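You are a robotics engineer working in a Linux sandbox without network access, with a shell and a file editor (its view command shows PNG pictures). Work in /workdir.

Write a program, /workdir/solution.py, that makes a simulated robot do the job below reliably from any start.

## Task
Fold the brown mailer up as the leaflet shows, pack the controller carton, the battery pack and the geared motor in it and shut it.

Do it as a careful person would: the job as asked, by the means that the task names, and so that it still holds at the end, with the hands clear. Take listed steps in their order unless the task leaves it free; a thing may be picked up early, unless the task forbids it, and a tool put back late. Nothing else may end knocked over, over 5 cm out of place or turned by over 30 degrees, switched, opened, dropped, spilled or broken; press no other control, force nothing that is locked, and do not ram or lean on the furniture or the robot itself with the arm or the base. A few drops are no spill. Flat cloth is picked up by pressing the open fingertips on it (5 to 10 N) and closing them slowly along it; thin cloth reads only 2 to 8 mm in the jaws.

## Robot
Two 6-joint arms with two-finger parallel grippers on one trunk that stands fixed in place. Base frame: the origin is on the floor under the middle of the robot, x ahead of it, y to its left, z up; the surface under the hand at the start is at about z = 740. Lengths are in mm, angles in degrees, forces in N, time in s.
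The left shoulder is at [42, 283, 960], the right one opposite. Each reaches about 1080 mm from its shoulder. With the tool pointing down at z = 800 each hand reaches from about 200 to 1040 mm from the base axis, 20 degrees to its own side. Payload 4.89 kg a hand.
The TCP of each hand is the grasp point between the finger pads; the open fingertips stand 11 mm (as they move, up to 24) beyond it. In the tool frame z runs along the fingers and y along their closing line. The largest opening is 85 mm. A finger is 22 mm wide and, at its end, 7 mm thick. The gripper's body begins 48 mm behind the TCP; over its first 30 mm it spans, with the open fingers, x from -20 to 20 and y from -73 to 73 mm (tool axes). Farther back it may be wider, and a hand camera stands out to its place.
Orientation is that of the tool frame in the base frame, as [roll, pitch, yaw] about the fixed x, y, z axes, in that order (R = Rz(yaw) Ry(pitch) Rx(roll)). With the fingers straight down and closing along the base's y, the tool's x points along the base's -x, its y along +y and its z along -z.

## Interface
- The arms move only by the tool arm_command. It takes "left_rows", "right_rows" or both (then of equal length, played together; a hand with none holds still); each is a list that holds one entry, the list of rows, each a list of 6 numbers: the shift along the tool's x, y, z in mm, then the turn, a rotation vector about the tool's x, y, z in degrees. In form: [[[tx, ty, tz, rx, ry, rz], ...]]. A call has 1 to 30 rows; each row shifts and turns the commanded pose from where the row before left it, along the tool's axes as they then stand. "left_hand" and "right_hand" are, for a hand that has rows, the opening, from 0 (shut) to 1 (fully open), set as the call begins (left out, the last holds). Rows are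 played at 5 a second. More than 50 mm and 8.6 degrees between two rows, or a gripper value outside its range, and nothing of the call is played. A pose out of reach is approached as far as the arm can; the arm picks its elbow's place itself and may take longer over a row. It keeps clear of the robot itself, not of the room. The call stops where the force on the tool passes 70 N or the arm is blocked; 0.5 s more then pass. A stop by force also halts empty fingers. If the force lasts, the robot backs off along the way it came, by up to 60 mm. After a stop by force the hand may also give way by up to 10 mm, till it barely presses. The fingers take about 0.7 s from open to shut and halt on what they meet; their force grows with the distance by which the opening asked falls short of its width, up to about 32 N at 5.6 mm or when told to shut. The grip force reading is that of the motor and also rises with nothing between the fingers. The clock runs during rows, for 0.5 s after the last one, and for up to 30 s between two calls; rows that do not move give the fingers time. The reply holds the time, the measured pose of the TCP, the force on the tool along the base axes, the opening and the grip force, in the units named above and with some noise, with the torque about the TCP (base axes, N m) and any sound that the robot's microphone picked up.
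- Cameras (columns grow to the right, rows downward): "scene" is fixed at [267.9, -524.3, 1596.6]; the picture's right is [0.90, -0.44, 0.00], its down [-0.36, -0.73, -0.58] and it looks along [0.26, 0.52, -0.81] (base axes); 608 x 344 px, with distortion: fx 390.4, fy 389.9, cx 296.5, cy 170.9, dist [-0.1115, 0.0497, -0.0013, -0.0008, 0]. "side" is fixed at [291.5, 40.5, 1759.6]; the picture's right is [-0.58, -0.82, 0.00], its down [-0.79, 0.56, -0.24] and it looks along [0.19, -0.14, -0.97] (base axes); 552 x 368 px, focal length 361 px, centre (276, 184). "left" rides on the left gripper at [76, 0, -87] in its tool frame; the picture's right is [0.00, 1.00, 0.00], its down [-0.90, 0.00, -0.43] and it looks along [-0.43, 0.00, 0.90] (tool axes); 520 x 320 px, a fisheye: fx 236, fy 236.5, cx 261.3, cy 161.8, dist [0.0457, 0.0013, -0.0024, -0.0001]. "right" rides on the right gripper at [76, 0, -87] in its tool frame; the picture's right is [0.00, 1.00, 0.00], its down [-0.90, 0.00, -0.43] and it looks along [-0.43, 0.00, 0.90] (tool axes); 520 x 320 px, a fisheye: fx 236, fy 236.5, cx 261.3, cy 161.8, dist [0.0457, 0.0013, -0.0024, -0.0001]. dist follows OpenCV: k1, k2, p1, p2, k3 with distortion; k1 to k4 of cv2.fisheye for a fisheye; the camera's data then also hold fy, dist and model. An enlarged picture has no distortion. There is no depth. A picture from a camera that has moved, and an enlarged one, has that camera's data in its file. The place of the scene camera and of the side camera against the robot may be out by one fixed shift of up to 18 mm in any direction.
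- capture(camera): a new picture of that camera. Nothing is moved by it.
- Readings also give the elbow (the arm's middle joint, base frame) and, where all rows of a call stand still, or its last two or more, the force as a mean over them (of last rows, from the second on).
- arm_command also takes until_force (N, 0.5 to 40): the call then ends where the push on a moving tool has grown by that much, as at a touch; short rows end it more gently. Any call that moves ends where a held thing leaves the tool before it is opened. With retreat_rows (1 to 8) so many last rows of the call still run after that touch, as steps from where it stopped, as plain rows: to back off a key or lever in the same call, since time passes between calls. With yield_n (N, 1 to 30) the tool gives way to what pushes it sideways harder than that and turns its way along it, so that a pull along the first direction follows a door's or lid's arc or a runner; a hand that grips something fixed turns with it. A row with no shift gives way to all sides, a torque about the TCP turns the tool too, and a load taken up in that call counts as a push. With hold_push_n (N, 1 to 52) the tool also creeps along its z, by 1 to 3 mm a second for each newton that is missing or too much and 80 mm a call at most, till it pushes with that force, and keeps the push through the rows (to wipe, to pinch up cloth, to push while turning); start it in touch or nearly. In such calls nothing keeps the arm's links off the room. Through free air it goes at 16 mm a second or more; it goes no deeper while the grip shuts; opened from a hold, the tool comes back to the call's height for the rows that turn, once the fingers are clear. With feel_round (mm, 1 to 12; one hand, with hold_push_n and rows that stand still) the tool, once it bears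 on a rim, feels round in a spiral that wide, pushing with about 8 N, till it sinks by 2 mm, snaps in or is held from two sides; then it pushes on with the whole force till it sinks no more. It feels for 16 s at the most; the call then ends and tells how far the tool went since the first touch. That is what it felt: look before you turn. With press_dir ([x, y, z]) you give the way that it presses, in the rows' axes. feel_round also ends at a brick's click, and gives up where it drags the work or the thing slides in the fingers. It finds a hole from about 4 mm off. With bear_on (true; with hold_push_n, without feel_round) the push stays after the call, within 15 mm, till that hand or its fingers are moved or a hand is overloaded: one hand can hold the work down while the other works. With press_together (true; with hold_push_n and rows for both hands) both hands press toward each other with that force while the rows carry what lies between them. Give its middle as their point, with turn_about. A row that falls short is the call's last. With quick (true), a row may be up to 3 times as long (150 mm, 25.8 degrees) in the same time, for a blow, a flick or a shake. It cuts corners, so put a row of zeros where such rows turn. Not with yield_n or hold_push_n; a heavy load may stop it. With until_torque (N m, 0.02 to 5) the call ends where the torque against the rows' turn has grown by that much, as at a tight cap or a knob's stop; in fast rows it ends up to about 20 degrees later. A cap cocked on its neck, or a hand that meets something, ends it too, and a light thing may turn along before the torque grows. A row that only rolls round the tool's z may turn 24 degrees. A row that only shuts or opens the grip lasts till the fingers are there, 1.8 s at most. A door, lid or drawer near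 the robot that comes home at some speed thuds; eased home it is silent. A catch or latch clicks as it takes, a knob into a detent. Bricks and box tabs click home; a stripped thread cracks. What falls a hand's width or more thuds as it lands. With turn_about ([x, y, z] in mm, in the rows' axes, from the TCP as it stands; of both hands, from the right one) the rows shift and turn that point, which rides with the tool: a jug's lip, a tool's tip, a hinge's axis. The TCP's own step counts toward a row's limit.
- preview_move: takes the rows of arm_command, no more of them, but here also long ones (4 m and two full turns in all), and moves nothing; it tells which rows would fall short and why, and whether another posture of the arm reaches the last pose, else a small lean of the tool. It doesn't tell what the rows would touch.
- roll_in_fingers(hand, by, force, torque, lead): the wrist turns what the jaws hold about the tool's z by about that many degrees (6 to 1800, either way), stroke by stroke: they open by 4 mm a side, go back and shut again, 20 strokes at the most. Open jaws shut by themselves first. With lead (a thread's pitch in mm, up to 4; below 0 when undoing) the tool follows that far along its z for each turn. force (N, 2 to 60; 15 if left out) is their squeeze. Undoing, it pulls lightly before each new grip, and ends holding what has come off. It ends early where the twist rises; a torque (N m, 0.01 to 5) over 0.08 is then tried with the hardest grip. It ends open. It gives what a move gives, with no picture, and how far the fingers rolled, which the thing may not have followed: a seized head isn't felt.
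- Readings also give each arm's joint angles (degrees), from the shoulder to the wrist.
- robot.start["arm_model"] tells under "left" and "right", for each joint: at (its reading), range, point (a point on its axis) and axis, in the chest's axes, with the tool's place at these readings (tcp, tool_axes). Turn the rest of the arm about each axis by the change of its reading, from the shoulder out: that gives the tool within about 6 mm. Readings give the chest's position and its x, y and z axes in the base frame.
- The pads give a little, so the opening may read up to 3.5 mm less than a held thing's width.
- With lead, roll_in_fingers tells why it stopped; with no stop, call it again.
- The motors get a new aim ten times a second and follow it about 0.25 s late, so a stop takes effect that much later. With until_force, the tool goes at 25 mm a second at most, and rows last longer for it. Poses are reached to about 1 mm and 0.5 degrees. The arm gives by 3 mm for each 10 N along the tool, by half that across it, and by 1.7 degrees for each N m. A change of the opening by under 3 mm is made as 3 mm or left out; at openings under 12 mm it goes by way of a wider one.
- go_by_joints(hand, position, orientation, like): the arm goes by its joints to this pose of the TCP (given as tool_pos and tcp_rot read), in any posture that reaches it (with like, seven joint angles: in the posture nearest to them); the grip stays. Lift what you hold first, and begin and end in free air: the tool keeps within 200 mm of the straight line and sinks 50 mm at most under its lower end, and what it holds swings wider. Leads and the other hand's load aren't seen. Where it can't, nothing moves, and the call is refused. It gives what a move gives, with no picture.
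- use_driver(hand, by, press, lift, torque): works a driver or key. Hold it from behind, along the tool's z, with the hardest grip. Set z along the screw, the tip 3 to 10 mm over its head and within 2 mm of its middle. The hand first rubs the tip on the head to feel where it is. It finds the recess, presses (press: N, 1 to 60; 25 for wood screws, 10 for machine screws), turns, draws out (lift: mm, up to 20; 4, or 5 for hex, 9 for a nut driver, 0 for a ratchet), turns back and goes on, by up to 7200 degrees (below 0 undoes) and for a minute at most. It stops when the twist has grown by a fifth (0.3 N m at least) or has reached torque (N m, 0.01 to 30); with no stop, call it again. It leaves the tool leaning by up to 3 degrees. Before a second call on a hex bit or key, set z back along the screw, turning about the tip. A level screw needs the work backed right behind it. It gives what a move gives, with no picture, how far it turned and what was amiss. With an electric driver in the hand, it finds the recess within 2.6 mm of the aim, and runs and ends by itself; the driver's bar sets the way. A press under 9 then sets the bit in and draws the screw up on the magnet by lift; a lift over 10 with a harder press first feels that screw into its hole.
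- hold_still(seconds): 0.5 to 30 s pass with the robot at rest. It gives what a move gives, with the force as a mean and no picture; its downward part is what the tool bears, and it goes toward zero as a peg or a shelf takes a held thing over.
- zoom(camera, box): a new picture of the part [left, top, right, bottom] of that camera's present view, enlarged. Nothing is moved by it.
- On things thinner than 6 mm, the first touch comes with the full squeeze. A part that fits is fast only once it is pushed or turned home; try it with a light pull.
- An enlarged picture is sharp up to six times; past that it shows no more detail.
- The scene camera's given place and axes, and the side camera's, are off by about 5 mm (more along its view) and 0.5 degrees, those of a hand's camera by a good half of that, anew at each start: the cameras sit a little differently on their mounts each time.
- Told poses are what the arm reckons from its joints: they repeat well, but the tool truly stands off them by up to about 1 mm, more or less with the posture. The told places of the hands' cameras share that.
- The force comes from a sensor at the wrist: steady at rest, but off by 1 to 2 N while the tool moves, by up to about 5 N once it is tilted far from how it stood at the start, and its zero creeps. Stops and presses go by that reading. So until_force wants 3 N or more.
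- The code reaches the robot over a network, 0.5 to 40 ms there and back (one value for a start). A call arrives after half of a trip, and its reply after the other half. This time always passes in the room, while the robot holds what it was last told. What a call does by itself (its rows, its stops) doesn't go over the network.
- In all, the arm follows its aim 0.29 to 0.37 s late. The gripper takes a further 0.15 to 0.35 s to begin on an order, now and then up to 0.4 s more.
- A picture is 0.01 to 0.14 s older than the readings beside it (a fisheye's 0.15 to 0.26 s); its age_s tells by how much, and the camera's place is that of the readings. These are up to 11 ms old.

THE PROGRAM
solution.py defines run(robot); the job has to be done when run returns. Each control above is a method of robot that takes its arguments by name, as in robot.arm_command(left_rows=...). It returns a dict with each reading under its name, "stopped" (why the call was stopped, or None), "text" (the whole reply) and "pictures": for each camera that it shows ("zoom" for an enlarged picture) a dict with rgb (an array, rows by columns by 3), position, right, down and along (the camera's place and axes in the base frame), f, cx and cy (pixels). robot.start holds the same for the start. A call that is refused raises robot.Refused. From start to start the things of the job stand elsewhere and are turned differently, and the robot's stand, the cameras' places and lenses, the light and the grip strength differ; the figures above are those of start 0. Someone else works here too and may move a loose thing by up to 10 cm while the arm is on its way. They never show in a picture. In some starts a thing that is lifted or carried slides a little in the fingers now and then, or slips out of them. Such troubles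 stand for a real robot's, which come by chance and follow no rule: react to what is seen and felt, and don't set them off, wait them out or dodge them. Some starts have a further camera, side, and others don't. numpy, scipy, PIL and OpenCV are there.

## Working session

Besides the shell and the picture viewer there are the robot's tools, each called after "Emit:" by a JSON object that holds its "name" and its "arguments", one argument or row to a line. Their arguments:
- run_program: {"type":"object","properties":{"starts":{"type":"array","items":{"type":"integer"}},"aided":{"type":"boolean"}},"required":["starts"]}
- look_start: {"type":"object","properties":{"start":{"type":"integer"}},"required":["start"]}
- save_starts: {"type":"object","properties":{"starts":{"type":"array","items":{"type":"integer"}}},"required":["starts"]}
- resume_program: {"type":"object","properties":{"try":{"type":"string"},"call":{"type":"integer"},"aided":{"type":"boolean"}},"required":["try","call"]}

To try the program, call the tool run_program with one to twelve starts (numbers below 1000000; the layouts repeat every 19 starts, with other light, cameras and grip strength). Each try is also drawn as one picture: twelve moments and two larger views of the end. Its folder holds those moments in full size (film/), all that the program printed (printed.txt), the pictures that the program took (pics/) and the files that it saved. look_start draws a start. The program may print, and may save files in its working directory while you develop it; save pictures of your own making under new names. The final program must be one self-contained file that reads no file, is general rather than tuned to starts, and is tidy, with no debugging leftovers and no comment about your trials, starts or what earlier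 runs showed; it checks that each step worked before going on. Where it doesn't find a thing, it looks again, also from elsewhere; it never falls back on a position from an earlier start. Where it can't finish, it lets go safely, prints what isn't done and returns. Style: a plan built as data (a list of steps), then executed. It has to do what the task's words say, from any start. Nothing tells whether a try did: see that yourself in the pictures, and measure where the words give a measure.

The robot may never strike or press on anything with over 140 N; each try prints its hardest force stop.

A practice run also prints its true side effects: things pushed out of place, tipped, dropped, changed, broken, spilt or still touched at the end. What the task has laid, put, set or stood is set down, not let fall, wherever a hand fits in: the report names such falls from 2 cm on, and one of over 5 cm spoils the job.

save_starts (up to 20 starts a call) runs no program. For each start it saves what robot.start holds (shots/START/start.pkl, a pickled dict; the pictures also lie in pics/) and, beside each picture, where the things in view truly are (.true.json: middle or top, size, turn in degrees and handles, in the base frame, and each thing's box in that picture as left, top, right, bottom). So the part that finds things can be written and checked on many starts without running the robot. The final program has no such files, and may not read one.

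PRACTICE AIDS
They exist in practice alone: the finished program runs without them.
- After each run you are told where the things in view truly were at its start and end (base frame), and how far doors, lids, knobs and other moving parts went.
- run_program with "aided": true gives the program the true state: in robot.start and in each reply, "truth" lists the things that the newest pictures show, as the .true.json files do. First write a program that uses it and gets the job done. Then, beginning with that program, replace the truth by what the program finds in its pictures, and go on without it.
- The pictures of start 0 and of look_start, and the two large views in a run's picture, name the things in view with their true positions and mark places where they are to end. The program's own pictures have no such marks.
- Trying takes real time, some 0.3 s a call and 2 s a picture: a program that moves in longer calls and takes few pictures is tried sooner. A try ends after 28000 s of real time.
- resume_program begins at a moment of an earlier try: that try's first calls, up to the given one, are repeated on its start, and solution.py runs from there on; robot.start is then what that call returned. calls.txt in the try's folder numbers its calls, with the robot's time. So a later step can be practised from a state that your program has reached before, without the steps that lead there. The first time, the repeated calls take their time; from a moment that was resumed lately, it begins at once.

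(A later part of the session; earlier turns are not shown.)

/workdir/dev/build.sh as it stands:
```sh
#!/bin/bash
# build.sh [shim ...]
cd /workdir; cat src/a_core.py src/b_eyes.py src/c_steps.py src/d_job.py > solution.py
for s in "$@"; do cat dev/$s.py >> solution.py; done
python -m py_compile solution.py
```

Emit:
{"name": "run_program", "arguments": {
  "starts": [731035,731037,731046],
  "aided": true
}}

```text
start 731035: the program ran to its end; ended at 63 s after 43 calls; force stops 0; side effects: none; picture: runs/119_start731035/film.png
truly, at the start (base frame, mm): brown mailer middle [399.0, 136.0, 741.0], turned -105.0 degrees; controller carton middle [377.0, -255.0, 749.0], turned 48.0 degrees; brown mailer inside top [403.0, 135.0, 743.0], turned -105.0 degrees; battery pack middle [646.0, 402.0, 749.0], turned 61.0 degrees; geared motor middle [354.0, 442.0, 749.0], turned 58.0 degrees; brown mailer right lid wing middle [549.0, -13.0, 741.0], turned to 0.0 degrees (shut 90.0, open 0.0); brown mailer right back ear middle [457.0, 1.0, 741.0], turned to 0.0 degrees (shut 90.0, open 0.0); brown mailer lid middle [575.0, 90.0, 741.0], turned to -0.0 degrees (shut 90.0, open 0.0); brown mailer tuck flap middle [658.0, 69.0, 741.0], turned to -0.0 degrees (shut 90.0, open 0.0); brown mailer back wall middle [488.0, 113.0, 741.0], turned to -0.0 degrees (shut 90.0, open 0.0); brown mailer right outer wall middle [367.0, 14.0, 741.0], turned to -0.0 degrees (shut 90.0, open 0.0); leaflet middle [833.0, 66.0, 873.0], turned -87.0 degrees; brown mailer right wall top middle [358.0, -21.0, 741.0], turned to 0.0 degrees (shut 90.0, open 0.0); brown mailer left inner wall middle [449.0, 327.0, 741.0], turned to 0.0 degrees (shut 90.0, open 0.0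); brown mailer left lid wing middle [602.0, 193.0, 741.0], turned to 0.0 degrees (shut 90.0, open 0.0); brown mailer right inner wall middle [350.0, -55.0, 741.0], turned to 0.0 degrees (shut 90.0, open 0.0)
truly, at the end (base frame, mm): brown mailer middle [400.0, 136.0, 742.0], turned -105.0 degrees; controller carton middle [377.0, -255.0, 749.0], turned 48.0 degrees; brown mailer inside top [403.0, 135.0, 743.0], turned -105.0 degrees; battery pack middle [646.0, 402.0, 749.0], turned 61.0 degrees; geared motor middle [354.0, 442.0, 749.0], turned 58.0 degrees; brown mailer left front ear middle [366.0, 265.0, 772.0], turned to -3.5 degrees (shut 90.0, open 0.0); brown mailer left outer wall middle [431.0, 258.0, 742.0], turned to 0.0 degrees (shut 90.0, open 0.0); brown mailer left wall top middle [440.0, 293.0, 742.0], turned to -0.0 degrees (shut 90.0, open 0.0); brown mailer front wall middle [338.0, 152.0, 773.0], turned to 82.4 degrees (shut 90.0, open 0.0); brown mailer left inner wall middle [449.0, 327.0, 742.0], turned to -0.0 degrees (shut 90.0, open 0.0); brown mailer right back ear middle [458.0, 1.0, 742.0], turned to 0.0 degrees (shut 90.0, open 0.0); brown mailer right inner wall middle [350.0, -54.0, 742.0], turned to -0.0 degrees (shut 90.0, open 0.0); brown mailer right front ear middle [308.0, 40.0, 772.0], turned to -3.5 degrees (shut 90.0, open 0.0); brown mailer right wall top middle [359.0, -20.0, 742.0], turned to -0.0 degrees (shut 90.0, open 0.0); brown mailer left back ear middle [516.0, 226.0, 742.0], turned to 0.0 degrees (shut 90.0, open 0.0); brown mailer right outer wall middle [368.0, 14.0, 742.0], turned to 0.0 degrees (shut 90.0, open 0.0)
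truly, parts that move: brown mailer right lid wing turns from 90 (shut) to 0 (open) degrees: 0 at the start, 0 to 0 on the way, 0 at the end; brown mailer right back ear turns from 90 (shut) to 0 (open) degrees: 0 at the start, 0 to 0 on the way, 0 at the end; brown mailer lid turns from 90 (shut) to 0 (open) degrees: -0 at the start, -0 to -0 on the way, -0 at the end; brown mailer tuck flap turns from 90 (shut) to 0 (open) degrees: -0 at the start, -0 to -0 on the way, -0 at the end; brown mailer back wall turns from 90 (shut) to 0 (open) degrees: -0 at the start, -0 to -0 on the way, 0 at the end; brown mailer right outer wall turns from 90 (shut) to 0 (open) degrees: -0 at the start, -0 to 0.1 on the way, 0 at the end; brown mailer right wall top turns from 90 (shut) to 0 (open) degrees: 0 at the start, 0 to 0 on the way, -0 at the end; brown mailer left inner wall turns from 90 (shut) to 0 (open) degrees: 0 at the start, 0 to 0 on the way, -0 at the end
2 [] 82.94416018701372

start 731037: the program ran to its end; ended at 76 s after 53 calls; force stops 0; side effects: none; picture: runs/119_start731037/film.png
truly, at the start (base frame, mm): brown mailer middle [372.0, -113.0, 741.0], turned -114.0 degrees; controller carton middle [408.0, -372.0, 749.0], turned 76.0 degrees; brown mailer inside top [376.0, -115.0, 743.0], turned -114.0 degrees; battery pack middle [298.0, 217.0, 749.0], turned -87.0 degrees; geared motor middle [463.0, 233.0, 749.0], turned 22.0 degrees; brown mailer right lid wing middle [494.0, -285.0, 741.0], turned to 0.0 degrees (shut 90.0, open 0.0); brown mailer tuck flap middle [616.0, -224.0, 741.0], turned to -0.0 degrees (shut 90.0, open 0.0); brown mailer lid middle [538.0, -188.0, 741.0], turned to -0.0 degrees (shut 90.0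, open 0.0); brown mailer right back ear middle [407.0, -256.0, 741.0], turned to 0.0 degrees (shut 90.0, open 0.0); brown mailer left inner wall middle [454.0, 66.0, 741.0], turned to 0.0 degrees (shut 90.0, open 0.0); brown mailer left wall top middle [439.0, 34.0, 741.0], turned to 0.0 degrees (shut 90.0, open 0.0); leaflet middle [787.0, -83.0, 873.0], turned -88.0 degrees; brown mailer back wall middle [456.0, -151.0, 741.0], turned to -0.0 degrees (shut 90.0, open 0.0); brown mailer left back ear middle [503.0, -45.0, 741.0], turned to 0.0 degrees (shut 90.0, open 0.0); brown mailer left outer wall middle [425.0, 2.0, 741.0], turned to -0.0 degrees (shut 90.0, open 0.0); brown mailer left lid wing middle [582.0, -92.0, 741.0], turned to 0.0 degrees (shut 90.0, open 0.0)
truly, at the end (base frame, mm): brown mailer middle [377.0, -115.0, 741.0], turned -114.0 degrees; controller carton middle [408.0, -372.0, 749.0], turned 76.0 degrees; brown mailer inside top [380.0, -117.0, 743.0], turned -114.0 degrees; battery pack middle [298.0, 217.0, 749.0], turned -87.0 degrees; geared motor middle [463.0, 233.0, 749.0], turned 22.0 degrees; brown mailer left front ear middle [367.0, 17.0, 772.0], turned to -0.4 degrees (shut 90.0, open 0.0); brown mailer right back ear middle [411.0, -258.0, 742.0], turned to 0.0 degrees (shut 90.0, open 0.0); brown mailer left inner wall middle [458.0, 64.0, 742.0], turned to -0.0 degrees (shut 90.0, open 0.0); brown mailer left wall top middle [443.0, 32.0, 742.0], turned to -0.0 degrees (shut 90.0, open 0.0); brown mailer left outer wall middle [429.0, 0.0, 742.0], turned to 0.1 degrees (shut 90.0, open 0.0); brown mailer right lid wing middle [499.0, -287.0, 742.0], turned to 0.0 degrees (shut 90.0, open 0.0); brown mailer right front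 ear middle [271.0, -195.0, 772.0], turned to -0.4 degrees (shut 90.0, open 0.0); brown mailer right outer wall middle [325.0, -230.0, 742.0], turned to 0.1 degrees (shut 90.0, open 0.0); brown mailer right wall top middle [310.0, -263.0, 742.0], turned to -0.1 degrees (shut 90.0, open 0.0); brown mailer back wall middle [460.0, -153.0, 742.0], turned to 0.0 degrees (shut 90.0, open 0.0); brown mailer front wall middle [319.0, -89.0, 773.0], turned to 82.0 degrees (shut 90.0, open 0.0)
truly, parts that move: brown mailer right lid wing turns from 90 (shut) to 0 (open) degrees: 0 at the start, 0 to 0 on the way, 0 at the end; brown mailer tuck flap turns from 90 (shut) to 0 (open) degrees: -0 at the start, -0 to -0 on the way, -0 at the end; brown mailer lid turns from 90 (shut) to 0 (open) degrees: -0 at the start, -0.1 to -0 on the way, -0 at the end; brown mailer right back ear turns from 90 (shut) to 0 (open) degrees: 0 at the start, 0 to 0 on the way, 0 at the end; brown mailer left inner wall turns from 90 (shut) to 0 (open) degrees: 0 at the start, 0 to 0 on the way, -0 at the end; brown mailer left wall top turns from 90 (shut) to 0 (open) degrees: 0 at the start, 0 to 0 on the way, -0 at the end; brown mailer back wall turns from 90 (shut) to 0 (open) degrees: -0 at the start, -0 to 0.1 on the way, 0 at the end; brown mailer left back ear turns from 90 (shut) to 0 (open) degrees: 0 at the start, 0 to 0.4 on the way, 0.4 at the end
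1 [] 82.44926614619872

start 731046: the program ran to its end; ended at 48 s after 33 calls; force stops 0; side effects: none; picture: runs/119_start731046/film.png
truly, at the start (base frame, mm): brown mailer middle [572.0, -88.0, 741.0], turned -75.0 degrees; controller carton middle [687.0, -424.0, 749.0], turned -174.0 degrees; brown mailer inside top [576.0, -87.0, 743.0], turned -75.0 degrees; battery pack middle [575.0, 381.0, 749.0], turned 36.0 degrees; geared motor middle [817.0, 127.0, 749.0], turned 99.0 degrees; brown mailer right inner wall middle [624.0, -278.0, 741.0], turned to 0.0 degrees (shut 90.0, open 0.0); brown mailer right wall top middle [615.0, -244.0, 741.0], turned to 0.0 degrees (shut 90.0, open 0.0); brown mailer right outer wall middle [605.0, -210.0, 741.0], turned to -0.0 degrees (shut 90.0, open 0.0); brown mailer right front ear middle [516.0, -224.0, 741.0], turned to -0.0 degrees (shut 90.0, open 0.0); brown mailer right back ear middle [690.0, -176.0, 741.0], turned to 0.0 degrees (shut 90.0, open 0.0); brown mailer left inner wall middle [519.0, 102.0, 741.0], turned to 0.0 degrees (shut 90.0, open 0.0); brown mailer left back ear middle [628.0, 48.0, 741.0], turned to 0.0 degrees (shut 90.0, open 0.0); brown mailer left wall top middle [529.0, 68.0, 741.0], turned to 0.0 degrees (shut 90.0, open 0.0); brown mailer left lid wing middle [719.0, 62.0, 741.0], turned to 0.0 degrees (shut 90.0, open 0.0); brown mailer left outer wall middle [538.0, 33.0, 741.0], turned to -0.0 degrees (shut 90.0, open 0.0); brown mailer right lid wing middle [775.0, -142.0, 741.0], turned to 0.0 degrees (shut 90.0, open 0.0)
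truly, at the end (base frame, mm): brown mailer middle [574.0, -88.0, 741.0], turned -75.0 degrees; controller carton middle [687.0, -424.0, 749.0], turned -174.0 degrees; brown mailer inside top [578.0, -87.0, 743.0], turned -75.0 degrees; battery pack middle [575.0, 381.0, 749.0], turned 36.0 degrees; geared motor middle [817.0, 127.0, 749.0], turned 99.0 degrees; brown mailer right front ear middle [541.0, -217.0, 772.0], turned to -1.0 degrees (shut 90.0, open 0.0); brown mailer left front ear middle [480.0, 7.0, 772.0], turned to -1.0 degrees (shut 90.0, open 0.0); brown mailer left wall top middle [532.0, 68.0, 742.0], turned to 0.0 degrees (shut 90.0, open 0.0); brown mailer right wall top middle [616.0, -244.0, 742.0], turned to -0.0 degrees (shut 90.0, open 0.0); brown mailer left inner wall middle [523.0, 102.0, 742.0], turned to 0.0 degrees (shut 90.0, open 0.0); brown mailer left outer wall middle [541.0, 34.0, 742.0], turned to 0.1 degrees (shut 90.0, open 0.0); brown mailer right inner wall middle [625.0, -278.0, 742.0], turned to 0.0 degrees (shut 90.0, open 0.0); brown mailer right outer wall middle [607.0, -210.0, 742.0], turned to 0.0 degrees (shut 90.0, open 0.0); brown mailer left back ear middle [631.0, 48.0, 742.0], turned to 0.0 degrees (shut 90.0, open 0.0); brown mailer front wall middle [511.0, -105.0, 773.0], turned to 78.9 degrees (shut 90.0, open 0.0); brown mailer right back ear middle [691.0, -177.0, 742.0], turned to 0.0 degrees (shut 90.0, open 0.0)
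truly, parts that move: brown mailer right inner wall turns from 90 (shut) to 0 (open) degrees: 0 at the start, 0 to 0 on the way, 0 at the end; brown mailer right wall top turns from 90 (shut) to 0 (open) degrees: 0 at the start, 0 to 0 on the way, -0 at the end; brown mailer right outer wall turns from 90 (shut) to 0 (open) degrees: -0 at the start, -0 to -0 on the way, 0 at the end; brown mailer right front ear turns from 90 (shut) to 0 (open) degrees: -0 at the start, -3.7 to -0 on the way, -1 at the end; brown mailer right back ear turns from 90 (shut) to 0 (open) degrees: 0 at the start, 0 to 0 on the way, 0 at the end; brown mailer left inner wall turns from 90 (shut) to 0 (open) degrees: 0 at the start, 0 to 0 on the way, 0 at the end; brown mailer left back ear turns from 90 (shut) to 0 (open) degrees: 0 at the start, 0 to 0 on the way, 0 at the end; brown mailer left wall top turns from 90 (shut) to 0 (open) degrees: 0 at the start, 0 to 0 on the way, 0 at the end
5 [] 79.01976812303066
```

```bash
cd /workdir; for s in 731037 731035; do echo $s; grep -E "lift_flap|fold_front_wall:55[45]" runs/119_start$s/log.txt | sed -E 's/ [lr]\([^)]*\) e\S+ (F\S+) w\S+/ h\1/; s/ w0.0//' | cut -c1-110; done
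```

```text
731037
23 fold_front_wall:555 hF1,-0,19 R(-130,40,170) | 
25 lift_flap:518 hF1,1,20 R(-140,-27,70) | 
26 lift_flap:519 hF1,0,18 R(-141,-27,6) | 
27 lift_flap:520 hF1,0,19 R(-139,-27,0) F-1,-0,4 | 
28 lift_flap:523 hF2,0,19 R(-135,-27,0) e-3,0,1 F-6,0,4 | 
30 lift_flap:523 hF3,1,18 R(-134,-27,1) e-4,1,1 F-13,0,4 | 
31 lift_flap:530 hF6,1,17 R(-133,-26,6) e-4,1,-1 F-10,1,-1 | fw=5
33 lift_flap:531 hF3,2,18 R(-98,-28,52) |  @4,-0,1 t0
34 lift_flap:533 hF3,2,17 R(-138,-27,69) |  @4,-0,1 t0
35 lift_flap:518 hF3,2,18 R(-141,-27,70) |  @4,-0,1 t0
36 lift_flap:519 hF3,2,18 R(-142,-26,6) |  @4,-0,1 t0
37 lift_flap:520 hF3,2,18 R(-140,-27,0) F-2,-1,5 |  @4,-0,1 t0
38 lift_flap:523 hF3,2,18 R(-134,-27,1) F-2,1,4 |  @4,-0,1 t0
40 lift_flap:523 hF3,2,18 R(-131,-27,1) e-2,0,1 F-6,0,4 |  @4,-0,1 t0
41 lift_flap:523 hF5,2,17 R(-131,-27,1) e-5,0,1 F-15,0,6 |  @4,0,1 t0
42 lift_flap:530 hF6,1,17 R(-129,-27,7) e-4,0,-1 F-11,1,-0 | fw=9 @4,0,1 t0
44 lift_flap:531 hF6,1,17 R(-97,-27,52) e-2,-0,0 F-5,0,2 | fw=62 @4,0,1 t0
45 lift_flap:533 hF6,1,17 R(-139,-27,68) | fw=28 @4,0,1 t0
46 lift_flap:518 hF6,1,18 R(-141,-27,70) |  @4,0,1 t0
47 lift_flap:519 hF6,1,18 R(-142,-27,6) |  @4,0,1 t0
48 lift_flap:520 hF6,1,17 R(-140,-26,0) F-0,0,4 |  @4,0,1 t0
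50 lift_flap:523 hF6,1,17 R(-134,-27,0) e-2,0,1 F-1,1,4 |  @4,0,1 t0
51 lift_flap:523 hF6,1,17 R(-130,-27,0) |  @4,0,1 t0
52 lift_flap:523 hF5,1,18 R(-128,-27,0) e-2,1,1 F-2,-0,4 |  @4,0,1 t0
53 lift_flap:523 hF6,1,17 R(-125,-27,0) e-3,0,1 F-4,0,4 |  @4,0,1 t0
54 lift_flap:523 hF6,1,17 R(-124,-27,1) e-6,0,1 F-13,1,6 |  @4,0,1 t0
56 lift_flap:530 hF6,1,17 R(-120,-27,7) e-2,0,-0 | fw=35 @4,0,1 t0
57 lift_flap:531 hF5,1,18 R(-90,-27,51) e-3,0,-1 | fw=70 @4,0,1 t0
58 lift_flap:533 hF5,1,18 R(-140,-27,69) e-2,1,-0 | fw=32 @4,0,1 t0
731035
22 fold_front_wall:555 L(-131,40,170) hF4,5,38 | 
24 lift_flap:518 L(-141,-27,70) hF4,5,38 | 
25 lift_flap:519 L(-142,-27,7) hF4,5,38 | 
26 lift_flap:520 L(-140,-26,0) F-1,-1,4 hF4,5,38 | 
27 lift_flap:523 L(-136,-27,0) e-3,0,1 F-7,0,4 hF4,5,38 | 
28 lift_flap:523 L(-135,-27,0) e-6,0,1 F-14,-1,7 hF5,5,38 | 
30 lift_flap:530 L(-135,-27,6) e-6,0,-2 F-12,-1,-1 hF5,6,37 | fw=5
31 lift_flap:531 L(-101,-27,53) e-3,0,2 hF5,5,38 | fw=63
32 lift_flap:533 L(-140,-27,69) hF5,6,38 | fw=28
33 lift_flap:518 L(-141,-27,70) hF4,6,37 | 
34 lift_flap:519 L(-142,-27,6) hF4,6,38 | 
36 lift_flap:520 L(-139,-26,0) hF5,7,38 | 
37 lift_flap:523 L(-133,-27,0) F-1,0,3 hF4,6,37 | 
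39 lift_flap:523 L(-130,-27,0) F-1,-2,6 hF4,6,37 | 
40 lift_flap:523 L(-129,-27,0) e-4,0,1 F-8,-2,8 hF5,5,37 | 
41 lift_flap:523 L(-129,-27,0) e-5,0,1 F-13,-1,9 hF5,5,37 | 
43 lift_flap:530 L(-126,-27,6) e-2,0,-1 F-3,-1,2 hF5,5,37 | fw=34
44 lift_flap:531 L(-94,-26,51) e-2,1,-1 hF5,5,38 | fw=70
46 lift_flap:533 L(-140,-27,69) hF4,5,37 | fw=32
```

```bash
cd /workdir; dev/build.sh; cp solution.py dev/solution_v5.py; diff dev/solution_v4.py solution.py; awk 'length>120' solution.py | wc -l
```

```text
544a545,546
>     # Each further attempt holds the floor a little differently.
>     lean, depth = 3 * (job.attempt % 3), -6 if job.attempt % 2 else -14
547c549
<         return tip((x, y, z), tool(-90, 0, 35), (11, 0, TIP))
---
>         return tip((x, y, z), tool(-90, lean, 35), (11, 0, TIP))
551d552
<     depth = -6 if job.attempt % 2 else -14
762c763
<     expect(64 < height < 68.5 + 0.3 * job.attempt, "the side wall's tabs are not in their slots")
---
>     expect(64 < height < 68.5 + 0.3 * min(job.attempt, 4), "the side wall's tabs are not in their slots")
1148c1149
< ATTEMPTS = 5
---
> ATTEMPTS = 8
0
```

Emit:
{"name": "run_program", "arguments": {
  "starts": [731048,731049,731050,731051,731052,731053,731054,731055,731056,731057,731058,731065]
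}}

```text
start 731048: the program ran to its end; ended at 787 s after 466 calls; force stops 0; side effects: none; picture: runs/120_start731048/film.png
truly, at the start (base frame, mm): brown mailer middle [507.0, -258.0, 741.0], turned -47.0 degrees; controller carton middle [551.0, -496.0, 749.0], turned 153.0 degrees; brown mailer inside top [510.0, -255.0, 743.0], turned -47.0 degrees; battery pack middle [558.0, 174.0, 749.0], turned 162.0 degrees; geared motor middle [470.0, 61.0, 749.0], turned 29.0 degrees; brown mailer left lid wing middle [568.0, -56.0, 741.0], turned to 0.0 degrees (shut 90.0, open 0.0); brown mailer tuck flap middle [703.0, -76.0, 741.0], turned to -0.0 degrees (shut 90.0, open 0.0); leaflet middle [890.0, 9.0, 873.0], turned -93.0 degrees; brown mailer lid middle [640.0, -134.0, 741.0], turned to -0.0 degrees (shut 90.0, open 0.0); brown mailer left back ear middle [494.0, -111.0, 741.0], turned to 0.0 degrees (shut 90.0, open 0.0); brown mailer right front ear middle [520.0, -404.0, 741.0], turned to -0.0 degrees (shut 90.0, open 0.0); brown mailer back wall middle [574.0, -195.0, 741.0], turned to -0.0 degrees (shut 90.0, open 0.0); brown mailer right lid wing middle [713.0, -212.0, 741.0], turned to 0.0 degrees (shut 90.0, open 0.0); brown mailer front wall middle [440.0, -319.0, 741.0], turned to 0.0 degrees (shut 90.0, open 0.0); brown mailer right wall top middle [617.0, -376.0, 741.0], turned to 0.0 degrees (shut 90.0, open 0.0); brown mailer right outer wall middle [592.0, -350.0, 741.0], turned to -0.0 degrees (shut 90.0, open 0.0)
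truly, at the end (base frame, mm): brown mailer middle [467.0, -81.0, 741.0], turned -91.0 degrees; controller carton middle [467.0, -129.0, 752.0], turned 177.0 degrees; brown mailer inside top [471.0, -81.0, 743.0], turned -91.0 degrees; battery pack middle [471.0, -28.0, 752.0], turned 180.0 degrees; geared motor middle [467.0, -74.0, 752.0], turned -1.0 degrees; brown mailer right wall top middle [465.0, -171.0, 806.0], turned to 92.9 degrees (shut 90.0, open 0.0); brown mailer left wall top middle [469.0, 10.0, 806.0], turned to 91.4 degrees (shut 90.0, open 0.0); brown mailer right lid wing middle [466.0, -163.0, 780.0], turned to 89.1 degrees (shut 90.0, open 0.0); brown mailer left lid wing middle [470.0, 2.0, 780.0], turned to 89.1 degrees (shut 90.0, open 0.0); brown mailer right outer wall middle [465.0, -174.0, 774.0], turned to 89.6 degrees (shut 90.0, open 0.0); brown mailer left outer wall middle [469.0, 13.0, 774.0], turned to 89.6 degrees (shut 90.0, open 0.0); brown mailer right inner wall middle [465.0, -167.0, 774.0], turned to 86.5 degrees (shut 90.0, open 0.0); brown mailer left inner wall middle [469.0, 6.0, 774.0], turned to 87.9 degrees (shut 90.0, open 0.0); brown mailer right front ear middle [432.0, -170.0, 773.0], turned to 89.5 degrees (shut 90.0, open 0.0); brown mailer right back ear middle [498.0, -171.0, 772.0], turned to 89.5 degrees (shut 90.0, open 0.0); brown mailer left front ear middle [436.0, 10.0, 773.0], turned to 89.5 degrees (shut 90.0, open 0.0)
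truly, parts that move: brown mailer left lid wing turns from 90 (shut) to 0 (open) degrees: 0 at the start, -0.4 to 150.9 on the way, 89.1 at the end; brown mailer tuck flap turns from 90 (shut) to 0 (open) degrees: -0 at the start, -33.3 to 107.8 on the way, 88.3 at the end; brown mailer lid turns from 90 (shut) to 0 (open) degrees: -0 at the start, -54.4 to 91.3 on the way, 91.3 at the end; brown mailer left back ear turns from 90 (shut) to 0 (open) degrees: 0 at the start, -1.4 to 147.7 on the way, 89.5 at the end; brown mailer right front ear turns from 90 (shut) to 0 (open) degrees: -0 at the start, -7.2 to 148.2 on the way, 89.5 at the end; brown mailer back wall turns from 90 (shut) to 0 (open) degrees: -0 at the start, -0.1 to 135.5 on the way, 91 at the end; brown mailer right lid wing turns from 90 (shut) to 0 (open) degrees: 0 at the start, 0 to 151.5 on the way, 89.1 at the end; brown mailer front wall turns from 90 (shut) to 0 (open) degrees: 0 at the start, 0 to 138.3 on the way, 89.3 at the end
pack the controller carton: stopped in row 2 (right hand): the held thing left the tool; the commanded pose is now the measured one
The mailer is packed and shut.

start 731049: the program ran to its end; ended at 729 s after 418 calls; force stops 0; side effects: none; picture: runs/120_start731049/film.png
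truly, at the start (base frame, mm): brown mailer middle [405.0, 19.0, 741.0], turned -122.0 degrees; controller carton middle [357.0, -307.0, 749.0], turned 88.0 degrees; brown mailer inside top [408.0, 16.0, 743.0], turned -122.0 degrees; battery pack middle [468.0, 294.0, 749.0], turned -126.0 degrees; geared motor middle [611.0, 153.0, 749.0], turned -133.0 degrees; brown mailer right lid wing middle [501.0, -169.0, 741.0], turned to 0.0 degrees (shut 90.0, open 0.0); brown mailer lid middle [558.0, -79.0, 741.0], turned to -0.0 degrees (shut 90.0, open 0.0); brown mailer tuck flap middle [631.0, -125.0, 741.0], turned to -0.0 degrees (shut 90.0, open 0.0); brown mailer right back ear middle [419.0, -128.0, 741.0], turned to 0.0 degrees (shut 90.0, open 0.0); brown mailer back wall middle [482.0, -31.0, 741.0], turned to -0.0 degrees (shut 90.0, open 0.0); brown mailer right outer wall middle [337.0, -88.0, 741.0], turned to -0.0 degrees (shut 90.0, open 0.0); brown mailer right wall top middle [318.0, -118.0, 741.0], turned to 0.0 degrees (shut 90.0, open 0.0); brown mailer left lid wing middle [616.0, 10.0, 741.0], turned to 0.0 degrees (shut 90.0, open 0.0); brown mailer left inner wall middle [511.0, 185.0, 741.0], turned to 0.0 degrees (shut 90.0, open 0.0); brown mailer right inner wall middle [299.0, -148.0, 741.0], turned to 0.0 degrees (shut 90.0, open 0.0); brown mailer left wall top middle [492.0, 155.0, 741.0], turned to 0.0 degrees (shut 90.0, open 0.0)
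truly, at the end (base frame, mm): brown mailer middle [453.0, 11.0, 741.0], turned -92.0 degrees; controller carton middle [458.0, -37.0, 752.0], turned -3.0 degrees; brown mailer inside top [457.0, 11.0, 743.0], turned -92.0 degrees; battery pack middle [461.0, 65.0, 752.0], turned 179.0 degrees; geared motor middle [456.0, 18.0, 752.0], turned 178.0 degrees; brown mailer right wall top middle [451.0, -79.0, 806.0], turned to 92.7 degrees (shut 90.0, open 0.0); brown mailer left wall top middle [455.0, 101.0, 806.0], turned to 91.8 degrees (shut 90.0, open 0.0); brown mailer right lid wing middle [452.0, -71.0, 780.0], turned to 89.1 degrees (shut 90.0, open 0.0); brown mailer left lid wing middle [456.0, 94.0, 780.0], turned to 89.1 degrees (shut 90.0, open 0.0); brown mailer right outer wall middle [450.0, -82.0, 774.0], turned to 89.6 degrees (shut 90.0, open 0.0); brown mailer left outer wall middle [456.0, 105.0, 774.0], turned to 89.6 degrees (shut 90.0, open 0.0); brown mailer right inner wall middle [451.0, -75.0, 774.0], turned to 86.6 degrees (shut 90.0, open 0.0); brown mailer left inner wall middle [455.0, 98.0, 774.0], turned to 87.5 degrees (shut 90.0, open 0.0); brown mailer right back ear middle [483.0, -80.0, 772.0], turned to 89.5 degrees (shut 90.0, open 0.0); brown mailer left front ear middle [422.0, 102.0, 773.0], turned to 89.5 degrees (shut 90.0, open 0.0); brown mailer right front ear middle [418.0, -78.0, 773.0], turned to 89.5 degrees (shut 90.0, open 0.0)
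truly, parts that move: brown mailer right lid wing turns from 90 (shut) to 0 (open) degrees: 0 at the start, 0 to 151.9 on the way, 89.1 at the end; brown mailer lid turns from 90 (shut) to 0 (open) degrees: -0 at the start, -54.6 to 91.3 on the way, 91.3 at the end; brown mailer tuck flap turns from 90 (shut) to 0 (open) degrees: -0 at the start, -32.6 to 106.8 on the way, 88.3 at the end; brown mailer right back ear turns from 90 (shut) to 0 (open) degrees: 0 at the start, -1.3 to 147.5 on the way, 89.5 at the end; brown mailer back wall turns from 90 (shut) to 0 (open) degrees: -0 at the start, -0.2 to 135.7 on the way, 91 at the end; brown mailer right outer wall turns from 90 (shut) to 0 (open) degrees: -0 at the start, -0 to 90.4 on the way, 89.6 at the end; brown mailer right wall top turns from 90 (shut) to 0 (open) degrees: 0 at the start, 0 to 99.7 on the way, 92.7 at the end; brown mailer left lid wing turns from 90 (shut) to 0 (open) degrees: 0 at the start, 0 to 153.2 on the way, 89.1 at the end
The mailer is packed and shut.

start 731050: the program ran to its end; ended at 654 s after 392 calls; force stops 0; side effects: none; picture: runs/120_start731050/film.png
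truly, at the start (base frame, mm): brown mailer middle [403.0, -55.0, 741.0], turned -74.0 degrees; controller carton middle [661.0, -280.0, 749.0], turned 69.0 degrees; brown mailer inside top [407.0, -54.0, 743.0], turned -74.0 degrees; battery pack middle [556.0, 349.0, 749.0], turned -87.0 degrees; geared motor middle [498.0, 256.0, 749.0], turned -46.0 degrees; brown mailer right back ear middle [522.0, -141.0, 741.0], turned to 0.0 degrees (shut 90.0, open 0.0); brown mailer right lid wing middle [608.0, -106.0, 741.0], turned to 0.0 degrees (shut 90.0, open 0.0); brown mailer right outer wall middle [438.0, -176.0, 741.0], turned to -0.0 degrees (shut 90.0, open 0.0); brown mailer back wall middle [491.0, -29.0, 741.0], turned to -0.0 degrees (shut 90.0, open 0.0); brown mailer right wall top middle [449.0, -210.0, 741.0], turned to 0.0 degrees (shut 90.0, open 0.0); brown mailer lid middle [577.0, -4.0, 741.0], turned to -0.0 degrees (shut 90.0, open 0.0); brown mailer right inner wall middle [458.0, -244.0, 741.0], turned to 0.0 degrees (shut 90.0, open 0.0); brown mailer tuck flap middle [660.0, 20.0, 741.0], turned to -0.0 degrees (shut 90.0, open 0.0); brown mailer right front ear middle [349.0, -192.0, 741.0], turned to -0.0 degrees (shut 90.0, open 0.0); brown mailer left lid wing middle [548.0, 98.0, 741.0], turned to 0.0 degrees (shut 90.0, open 0.0); brown mailer front wall middle [316.0, -80.0, 741.0], turned to 0.0 degrees (shut 90.0, open 0.0)
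truly, at the end (base frame, mm): brown mailer middle [451.0, -49.0, 741.0], turned -88.0 degrees; controller carton middle [457.0, -97.0, 752.0], turned 1.0 degrees; brown mailer inside top [455.0, -49.0, 743.0], turned -88.0 degrees; battery pack middle [455.0, 5.0, 752.0], turned 3.0 degrees; geared motor middle [454.0, -41.0, 752.0], turned 2.0 degrees; brown mailer right wall top middle [454.0, -139.0, 806.0], turned to 93.4 degrees (shut 90.0, open 0.0); brown mailer left wall top middle [448.0, 41.0, 806.0], turned to 92.1 degrees (shut 90.0, open 0.0); brown mailer right lid wing middle [454.0, -131.0, 780.0], turned to 90.0 degrees (shut 90.0, open 0.0); brown mailer left lid wing middle [450.0, 33.0, 780.0], turned to 89.1 degrees (shut 90.0, open 0.0); brown mailer right outer wall middle [454.0, -143.0, 774.0], turned to 89.6 degrees (shut 90.0, open 0.0); brown mailer left outer wall middle [448.0, 44.0, 774.0], turned to 89.6 degrees (shut 90.0, open 0.0); brown mailer right inner wall middle [453.0, -135.0, 774.0], turned to 85.9 degrees (shut 90.0, open 0.0); brown mailer left inner wall middle [449.0, 37.0, 774.0], turned to 87.3 degrees (shut 90.0, open 0.0); brown mailer right front ear middle [421.0, -140.0, 773.0], turned to 89.5 degrees (shut 90.0, open 0.0); brown mailer right back ear middle [486.0, -138.0, 772.0], turned to 89.5 degrees (shut 90.0, open 0.0); brown mailer left front ear middle [415.0, 40.0, 773.0], turned to 89.5 degrees (shut 90.0, open 0.0)
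truly, parts that move: brown mailer right back ear turns from 90 (shut) to 0 (open) degrees: 0 at the start, -2.9 to 149.7 on the way, 89.5 at the end; brown mailer right lid wing turns from 90 (shut) to 0 (open) degrees: 0 at the start, 0 to 156.3 on the way, 90 at the end; brown mailer right outer wall turns from 90 (shut) to 0 (open) degrees: -0 at the start, -0.2 to 90.4 on the way, 89.6 at the end; brown mailer back wall turns from 90 (shut) to 0 (open) degrees: -0 at the start, -0.1 to 136.6 on the way, 90.9 at the end; brown mailer right wall top turns from 90 (shut) to 0 (open) degrees: 0 at the start, 0 to 99.2 on the way, 93.4 at the end; brown mailer lid turns from 90 (shut) to 0 (open) degrees: -0 at the start, -54.6 to 91.4 on the way, 91.4 at the end; brown mailer right inner wall turns from 90 (shut) to 0 (open) degrees: 0 at the start, 0 to 109.7 on the way, 85.9 at the end; brown mailer tuck flap turns from 90 (shut) to 0 (open) degrees: -0 at the start, -31.9 to 109 on the way, 88.2 at the end
The mailer is packed and shut.

start 731051: the program ran to its end; ended at 660 s after 394 calls; force stops 0; side effects: none; picture: runs/120_start731051/film.png
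truly, at the start (base frame, mm): brown mailer middle [402.0, -88.0, 741.0], turned -103.0 degrees; controller carton middle [449.0, -416.0, 749.0], turned 145.0 degrees; brown mailer inside top [406.0, -89.0, 743.0], turned -103.0 degrees; battery pack middle [577.0, 175.0, 749.0], turned 39.0 degrees; geared motor middle [388.0, 215.0, 749.0], turned 41.0 degrees; brown mailer left inner wall middle [446.0, 104.0, 741.0], turned to 0.0 degrees (shut 90.0, open 0.0); brown mailer right lid wing middle [556.0, -233.0, 741.0], turned to 0.0 degrees (shut 90.0, open 0.0); brown mailer left wall top middle [438.0, 69.0, 741.0], turned to 0.0 degrees (shut 90.0, open 0.0); brown mailer left back ear middle [516.0, 5.0, 741.0], turned to 0.0 degrees (shut 90.0, open 0.0); brown mailer left outer wall middle [430.0, 34.0, 741.0], turned to -0.0 degrees (shut 90.0, open 0.0); brown mailer left lid wing middle [603.0, -26.0, 741.0], turned to 0.0 degrees (shut 90.0, open 0.0); brown mailer right back ear middle [464.0, -222.0, 741.0], turned to 0.0 degrees (shut 90.0, open 0.0); brown mailer tuck flap middle [663.0, -148.0, 741.0], turned to -0.0 degrees (shut 90.0, open 0.0); leaflet middle [836.0, -126.0, 873.0], turned -86.0 degrees; brown mailer lid middle [579.0, -129.0, 741.0], turned to -0.0 degrees (shut 90.0, open 0.0); brown mailer left front ear middle [340.0, 45.0, 741.0], turned to -0.0 degrees (shut 90.0, open 0.0)
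truly, at the end (base frame, mm): brown mailer middle [444.0, -75.0, 741.0], turned -94.0 degrees; controller carton middle [444.0, -121.0, 752.0], turned 174.0 degrees; brown mailer inside top [448.0, -75.0, 743.0], turned -94.0 degrees; battery pack middle [453.0, -21.0, 752.0], turned -3.0 degrees; geared motor middle [446.0, -67.0, 752.0], turned -4.0 degrees; brown mailer right wall top middle [439.0, -165.0, 806.0], turned to 93.5 degrees (shut 90.0, open 0.0); brown mailer left wall top middle [450.0, 16.0, 806.0], turned to 91.8 degrees (shut 90.0, open 0.0); brown mailer right lid wing middle [440.0, -157.0, 780.0], turned to 89.6 degrees (shut 90.0, open 0.0); brown mailer left lid wing middle [450.0, 8.0, 780.0], turned to 89.1 degrees (shut 90.0, open 0.0); brown mailer right outer wall middle [438.0, -168.0, 774.0], turned to 89.6 degrees (shut 90.0, open 0.0); brown mailer right inner wall middle [439.0, -161.0, 774.0], turned to 85.8 degrees (shut 90.0, open 0.0); brown mailer left outer wall middle [450.0, 19.0, 774.0], turned to 89.6 degrees (shut 90.0, open 0.0); brown mailer right back ear middle [471.0, -166.0, 772.0], turned to 89.5 degrees (shut 90.0, open 0.0); brown mailer left inner wall middle [450.0, 12.0, 774.0], turned to 87.6 degrees (shut 90.0, open 0.0); brown mailer left front ear middle [417.0, 17.0, 773.0], turned to 89.5 degrees (shut 90.0, open 0.0); brown mailer right front ear middle [406.0, -162.0, 773.0], turned to 89.5 degrees (shut 90.0, open 0.0)
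truly, parts that move: brown mailer left inner wall turns from 90 (shut) to 0 (open) degrees: 0 at the start, 0 to 109.1 on the way, 87.6 at the end; brown mailer right lid wing turns from 90 (shut) to 0 (open) degrees: 0 at the start, 0 to 155.3 on the way, 89.6 at the end; brown mailer left wall top turns from 90 (shut) to 0 (open) degrees: 0 at the start, 0 to 98.5 on the way, 91.8 at the end; brown mailer left back ear turns from 90 (shut) to 0 (open) degrees: 0 at the start, -1.4 to 147.4 on the way, 89.5 at the end; brown mailer left outer wall turns from 90 (shut) to 0 (open) degrees: -0 at the start, -0.1 to 90.4 on the way, 89.6 at the end; brown mailer left lid wing turns from 90 (shut) to 0 (open) degrees: 0 at the start, -0.6 to 150.7 on the way, 89.1 at the end; brown mailer right back ear turns from 90 (shut) to 0 (open) degrees: 0 at the start, -1.4 to 149 on the way, 89.5 at the end; brown mailer tuck flap turns from 90 (shut) to 0 (open) degrees: -0 at the start, -32.4 to 108.9 on the way, 88.2 at the end
The mailer is packed and shut.

start 731052: the program ran to its end; ended at 738 s after 438 calls; force stops 1, the hardest at 70 N; side effects: none; picture: runs/120_start731052/film.png
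truly, at the start (base frame, mm): brown mailer middle [682.0, 34.0, 741.0], turned -74.0 degrees; controller carton middle [602.0, -367.0, 749.0], turned 120.0 degrees; brown mailer inside top [686.0, 35.0, 743.0], turned -74.0 degrees; battery pack middle [763.0, 278.0, 749.0], turned 5.0 degrees; geared motor middle [668.0, 391.0, 749.0], turned -176.0 degrees; brown mailer right front ear middle [626.0, -102.0, 741.0], turned to -0.0 degrees (shut 90.0, open 0.0); brown mailer right inner wall middle [735.0, -156.0, 741.0], turned to 0.0 degrees (shut 90.0, open 0.0); brown mailer right wall top middle [726.0, -122.0, 741.0], turned to 0.0 degrees (shut 90.0, open 0.0); brown mailer right outer wall middle [716.0, -87.0, 741.0], turned to -0.0 degrees (shut 90.0, open 0.0); brown mailer left inner wall middle [629.0, 224.0, 741.0], turned to 0.0 degrees (shut 90.0, open 0.0); brown mailer left wall top middle [639.0, 190.0, 741.0], turned to 0.0 degrees (shut 90.0, open 0.0); brown mailer front wall middle [594.0, 10.0, 741.0], turned to 0.0 degrees (shut 90.0, open 0.0); brown mailer left outer wall middle [648.0, 155.0, 741.0], turned to -0.0 degrees (shut 90.0, open 0.0); brown mailer right back ear middle [800.0, -54.0, 741.0], turned to 0.0 degrees (shut 90.0, open 0.0); brown mailer left front ear middle [564.0, 122.0, 741.0], turned to -0.0 degrees (shut 90.0, open 0.0); brown mailer left back ear middle [738.0, 170.0, 741.0], turned to 0.0 degrees (shut 90.0, open 0.0)
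truly, at the end (base frame, mm): brown mailer middle [600.0, 18.0, 741.0], turned -92.0 degrees; controller carton middle [598.0, -29.0, 752.0], turned 177.0 degrees; brown mailer inside top [604.0, 18.0, 743.0], turned -92.0 degrees; battery pack middle [604.0, 73.0, 752.0], turned -2.0 degrees; geared motor middle [600.0, 27.0, 752.0], turned 178.0 degrees; brown mailer right wall top middle [597.0, -73.0, 806.0], turned to 92.1 degrees (shut 90.0, open 0.0); brown mailer left wall top middle [603.0, 108.0, 806.0], turned to 92.2 degrees (shut 90.0, open 0.0); brown mailer right lid wing middle [598.0, -65.0, 780.0], turned to 89.1 degrees (shut 90.0, open 0.0); brown mailer left lid wing middle [603.0, 100.0, 780.0], turned to 89.1 degrees (shut 90.0, open 0.0); brown mailer right outer wall middle [597.0, -76.0, 774.0], turned to 89.6 degrees (shut 90.0, open 0.0); brown mailer left outer wall middle [603.0, 111.0, 774.0], turned to 89.6 degrees (shut 90.0, open 0.0); brown mailer right inner wall middle [598.0, -69.0, 774.0], turned to 87.3 degrees (shut 90.0, open 0.0); brown mailer left inner wall middle [603.0, 104.0, 774.0], turned to 87.2 degrees (shut 90.0, open 0.0); brown mailer right back ear middle [629.0, -73.0, 772.0], turned to 89.5 degrees (shut 90.0, open 0.0); brown mailer left front ear middle [570.0, 109.0, 773.0], turned to 89.5 degrees (shut 90.0, open 0.0); brown mailer right front ear middle [564.0, -71.0, 773.0], turned to 89.5 degrees (shut 90.0, open 0.0)
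truly, parts that move: brown mailer right front ear turns from 90 (shut) to 0 (open) degrees: -0 at the start, -6.3 to 148.9 on the way, 89.5 at the end; brown mailer right inner wall turns from 90 (shut) to 0 (open) degrees: 0 at the start, 0 to 107.2 on the way, 87.3 at the end; brown mailer right wall top turns from 90 (shut) to 0 (open) degrees: 0 at the start, 0 to 99.4 on the way, 92.1 at the end; brown mailer right outer wall turns from 90 (shut) to 0 (open) degrees: -0 at the start, -0.1 to 90.4 on the way, 89.6 at the end; brown mailer left inner wall turns from 90 (shut) to 0 (open) degrees: 0 at the start, 0 to 107.7 on the way, 87.2 at the end; brown mailer left wall top turns from 90 (shut) to 0 (open) degrees: 0 at the start, 0 to 98 on the way, 92.2 at the end; brown mailer front wall turns from 90 (shut) to 0 (open) degrees: 0 at the start, 0 to 137.9 on the way, 89.2 at the end; brown mailer left outer wall turns from 90 (shut) to 0 (open) degrees: -0 at the start, -0 to 90.4 on the way, 89.6 at the end
fold the front wall up: stopped in row 3 (left hand): the force on the tool passed its limit at 70 N (the readings are from after the stop); the commanded pose is now the measured one
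fold the front wall up: the front wall stands at 11 degrees
pack the controller carton: the controller carton is not in the jaws
The mailer is packed and shut.

start 731053: the program ran to its end; ended at 669 s after 403 calls; force stops 0; side effects: none; picture: runs/120_start731053/film.png
truly, at the start (base frame, mm): brown mailer middle [445.0, -110.0, 741.0], turned -115.0 degrees; controller carton middle [371.0, -379.0, 749.0], turned 160.0 degrees; brown mailer inside top [448.0, -111.0, 743.0], turned -115.0 degrees; battery pack middle [547.0, 248.0, 749.0], turned -10.0 degrees; geared motor middle [329.0, 126.0, 749.0], turned 154.0 degrees; brown mailer right lid wing middle [566.0, -282.0, 741.0], turned to 0.0 degrees (shut 90.0, open 0.0); brown mailer right back ear middle [478.0, -253.0, 741.0], turned to 0.0 degrees (shut 90.0, open 0.0); brown mailer left inner wall middle [526.0, 70.0, 741.0], turned to 0.0 degrees (shut 90.0, open 0.0); brown mailer right wall top middle [377.0, -257.0, 741.0], turned to 0.0 degrees (shut 90.0, open 0.0); brown mailer lid middle [610.0, -185.0, 741.0], turned to -0.0 degrees (shut 90.0, open 0.0); brown mailer right outer wall middle [392.0, -224.0, 741.0], turned to -0.0 degrees (shut 90.0, open 0.0); brown mailer right inner wall middle [363.0, -289.0, 741.0], turned to 0.0 degrees (shut 90.0, open 0.0); brown mailer back wall middle [528.0, -148.0, 741.0], turned to -0.0 degrees (shut 90.0, open 0.0); brown mailer left wall top middle [512.0, 38.0, 741.0], turned to 0.0 degrees (shut 90.0, open 0.0); brown mailer tuck flap middle [688.0, -221.0, 741.0], turned to -0.0 degrees (shut 90.0, open 0.0); brown mailer left outer wall middle [497.0, 5.0, 741.0], turned to -0.0 degrees (shut 90.0,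 open 0.0)
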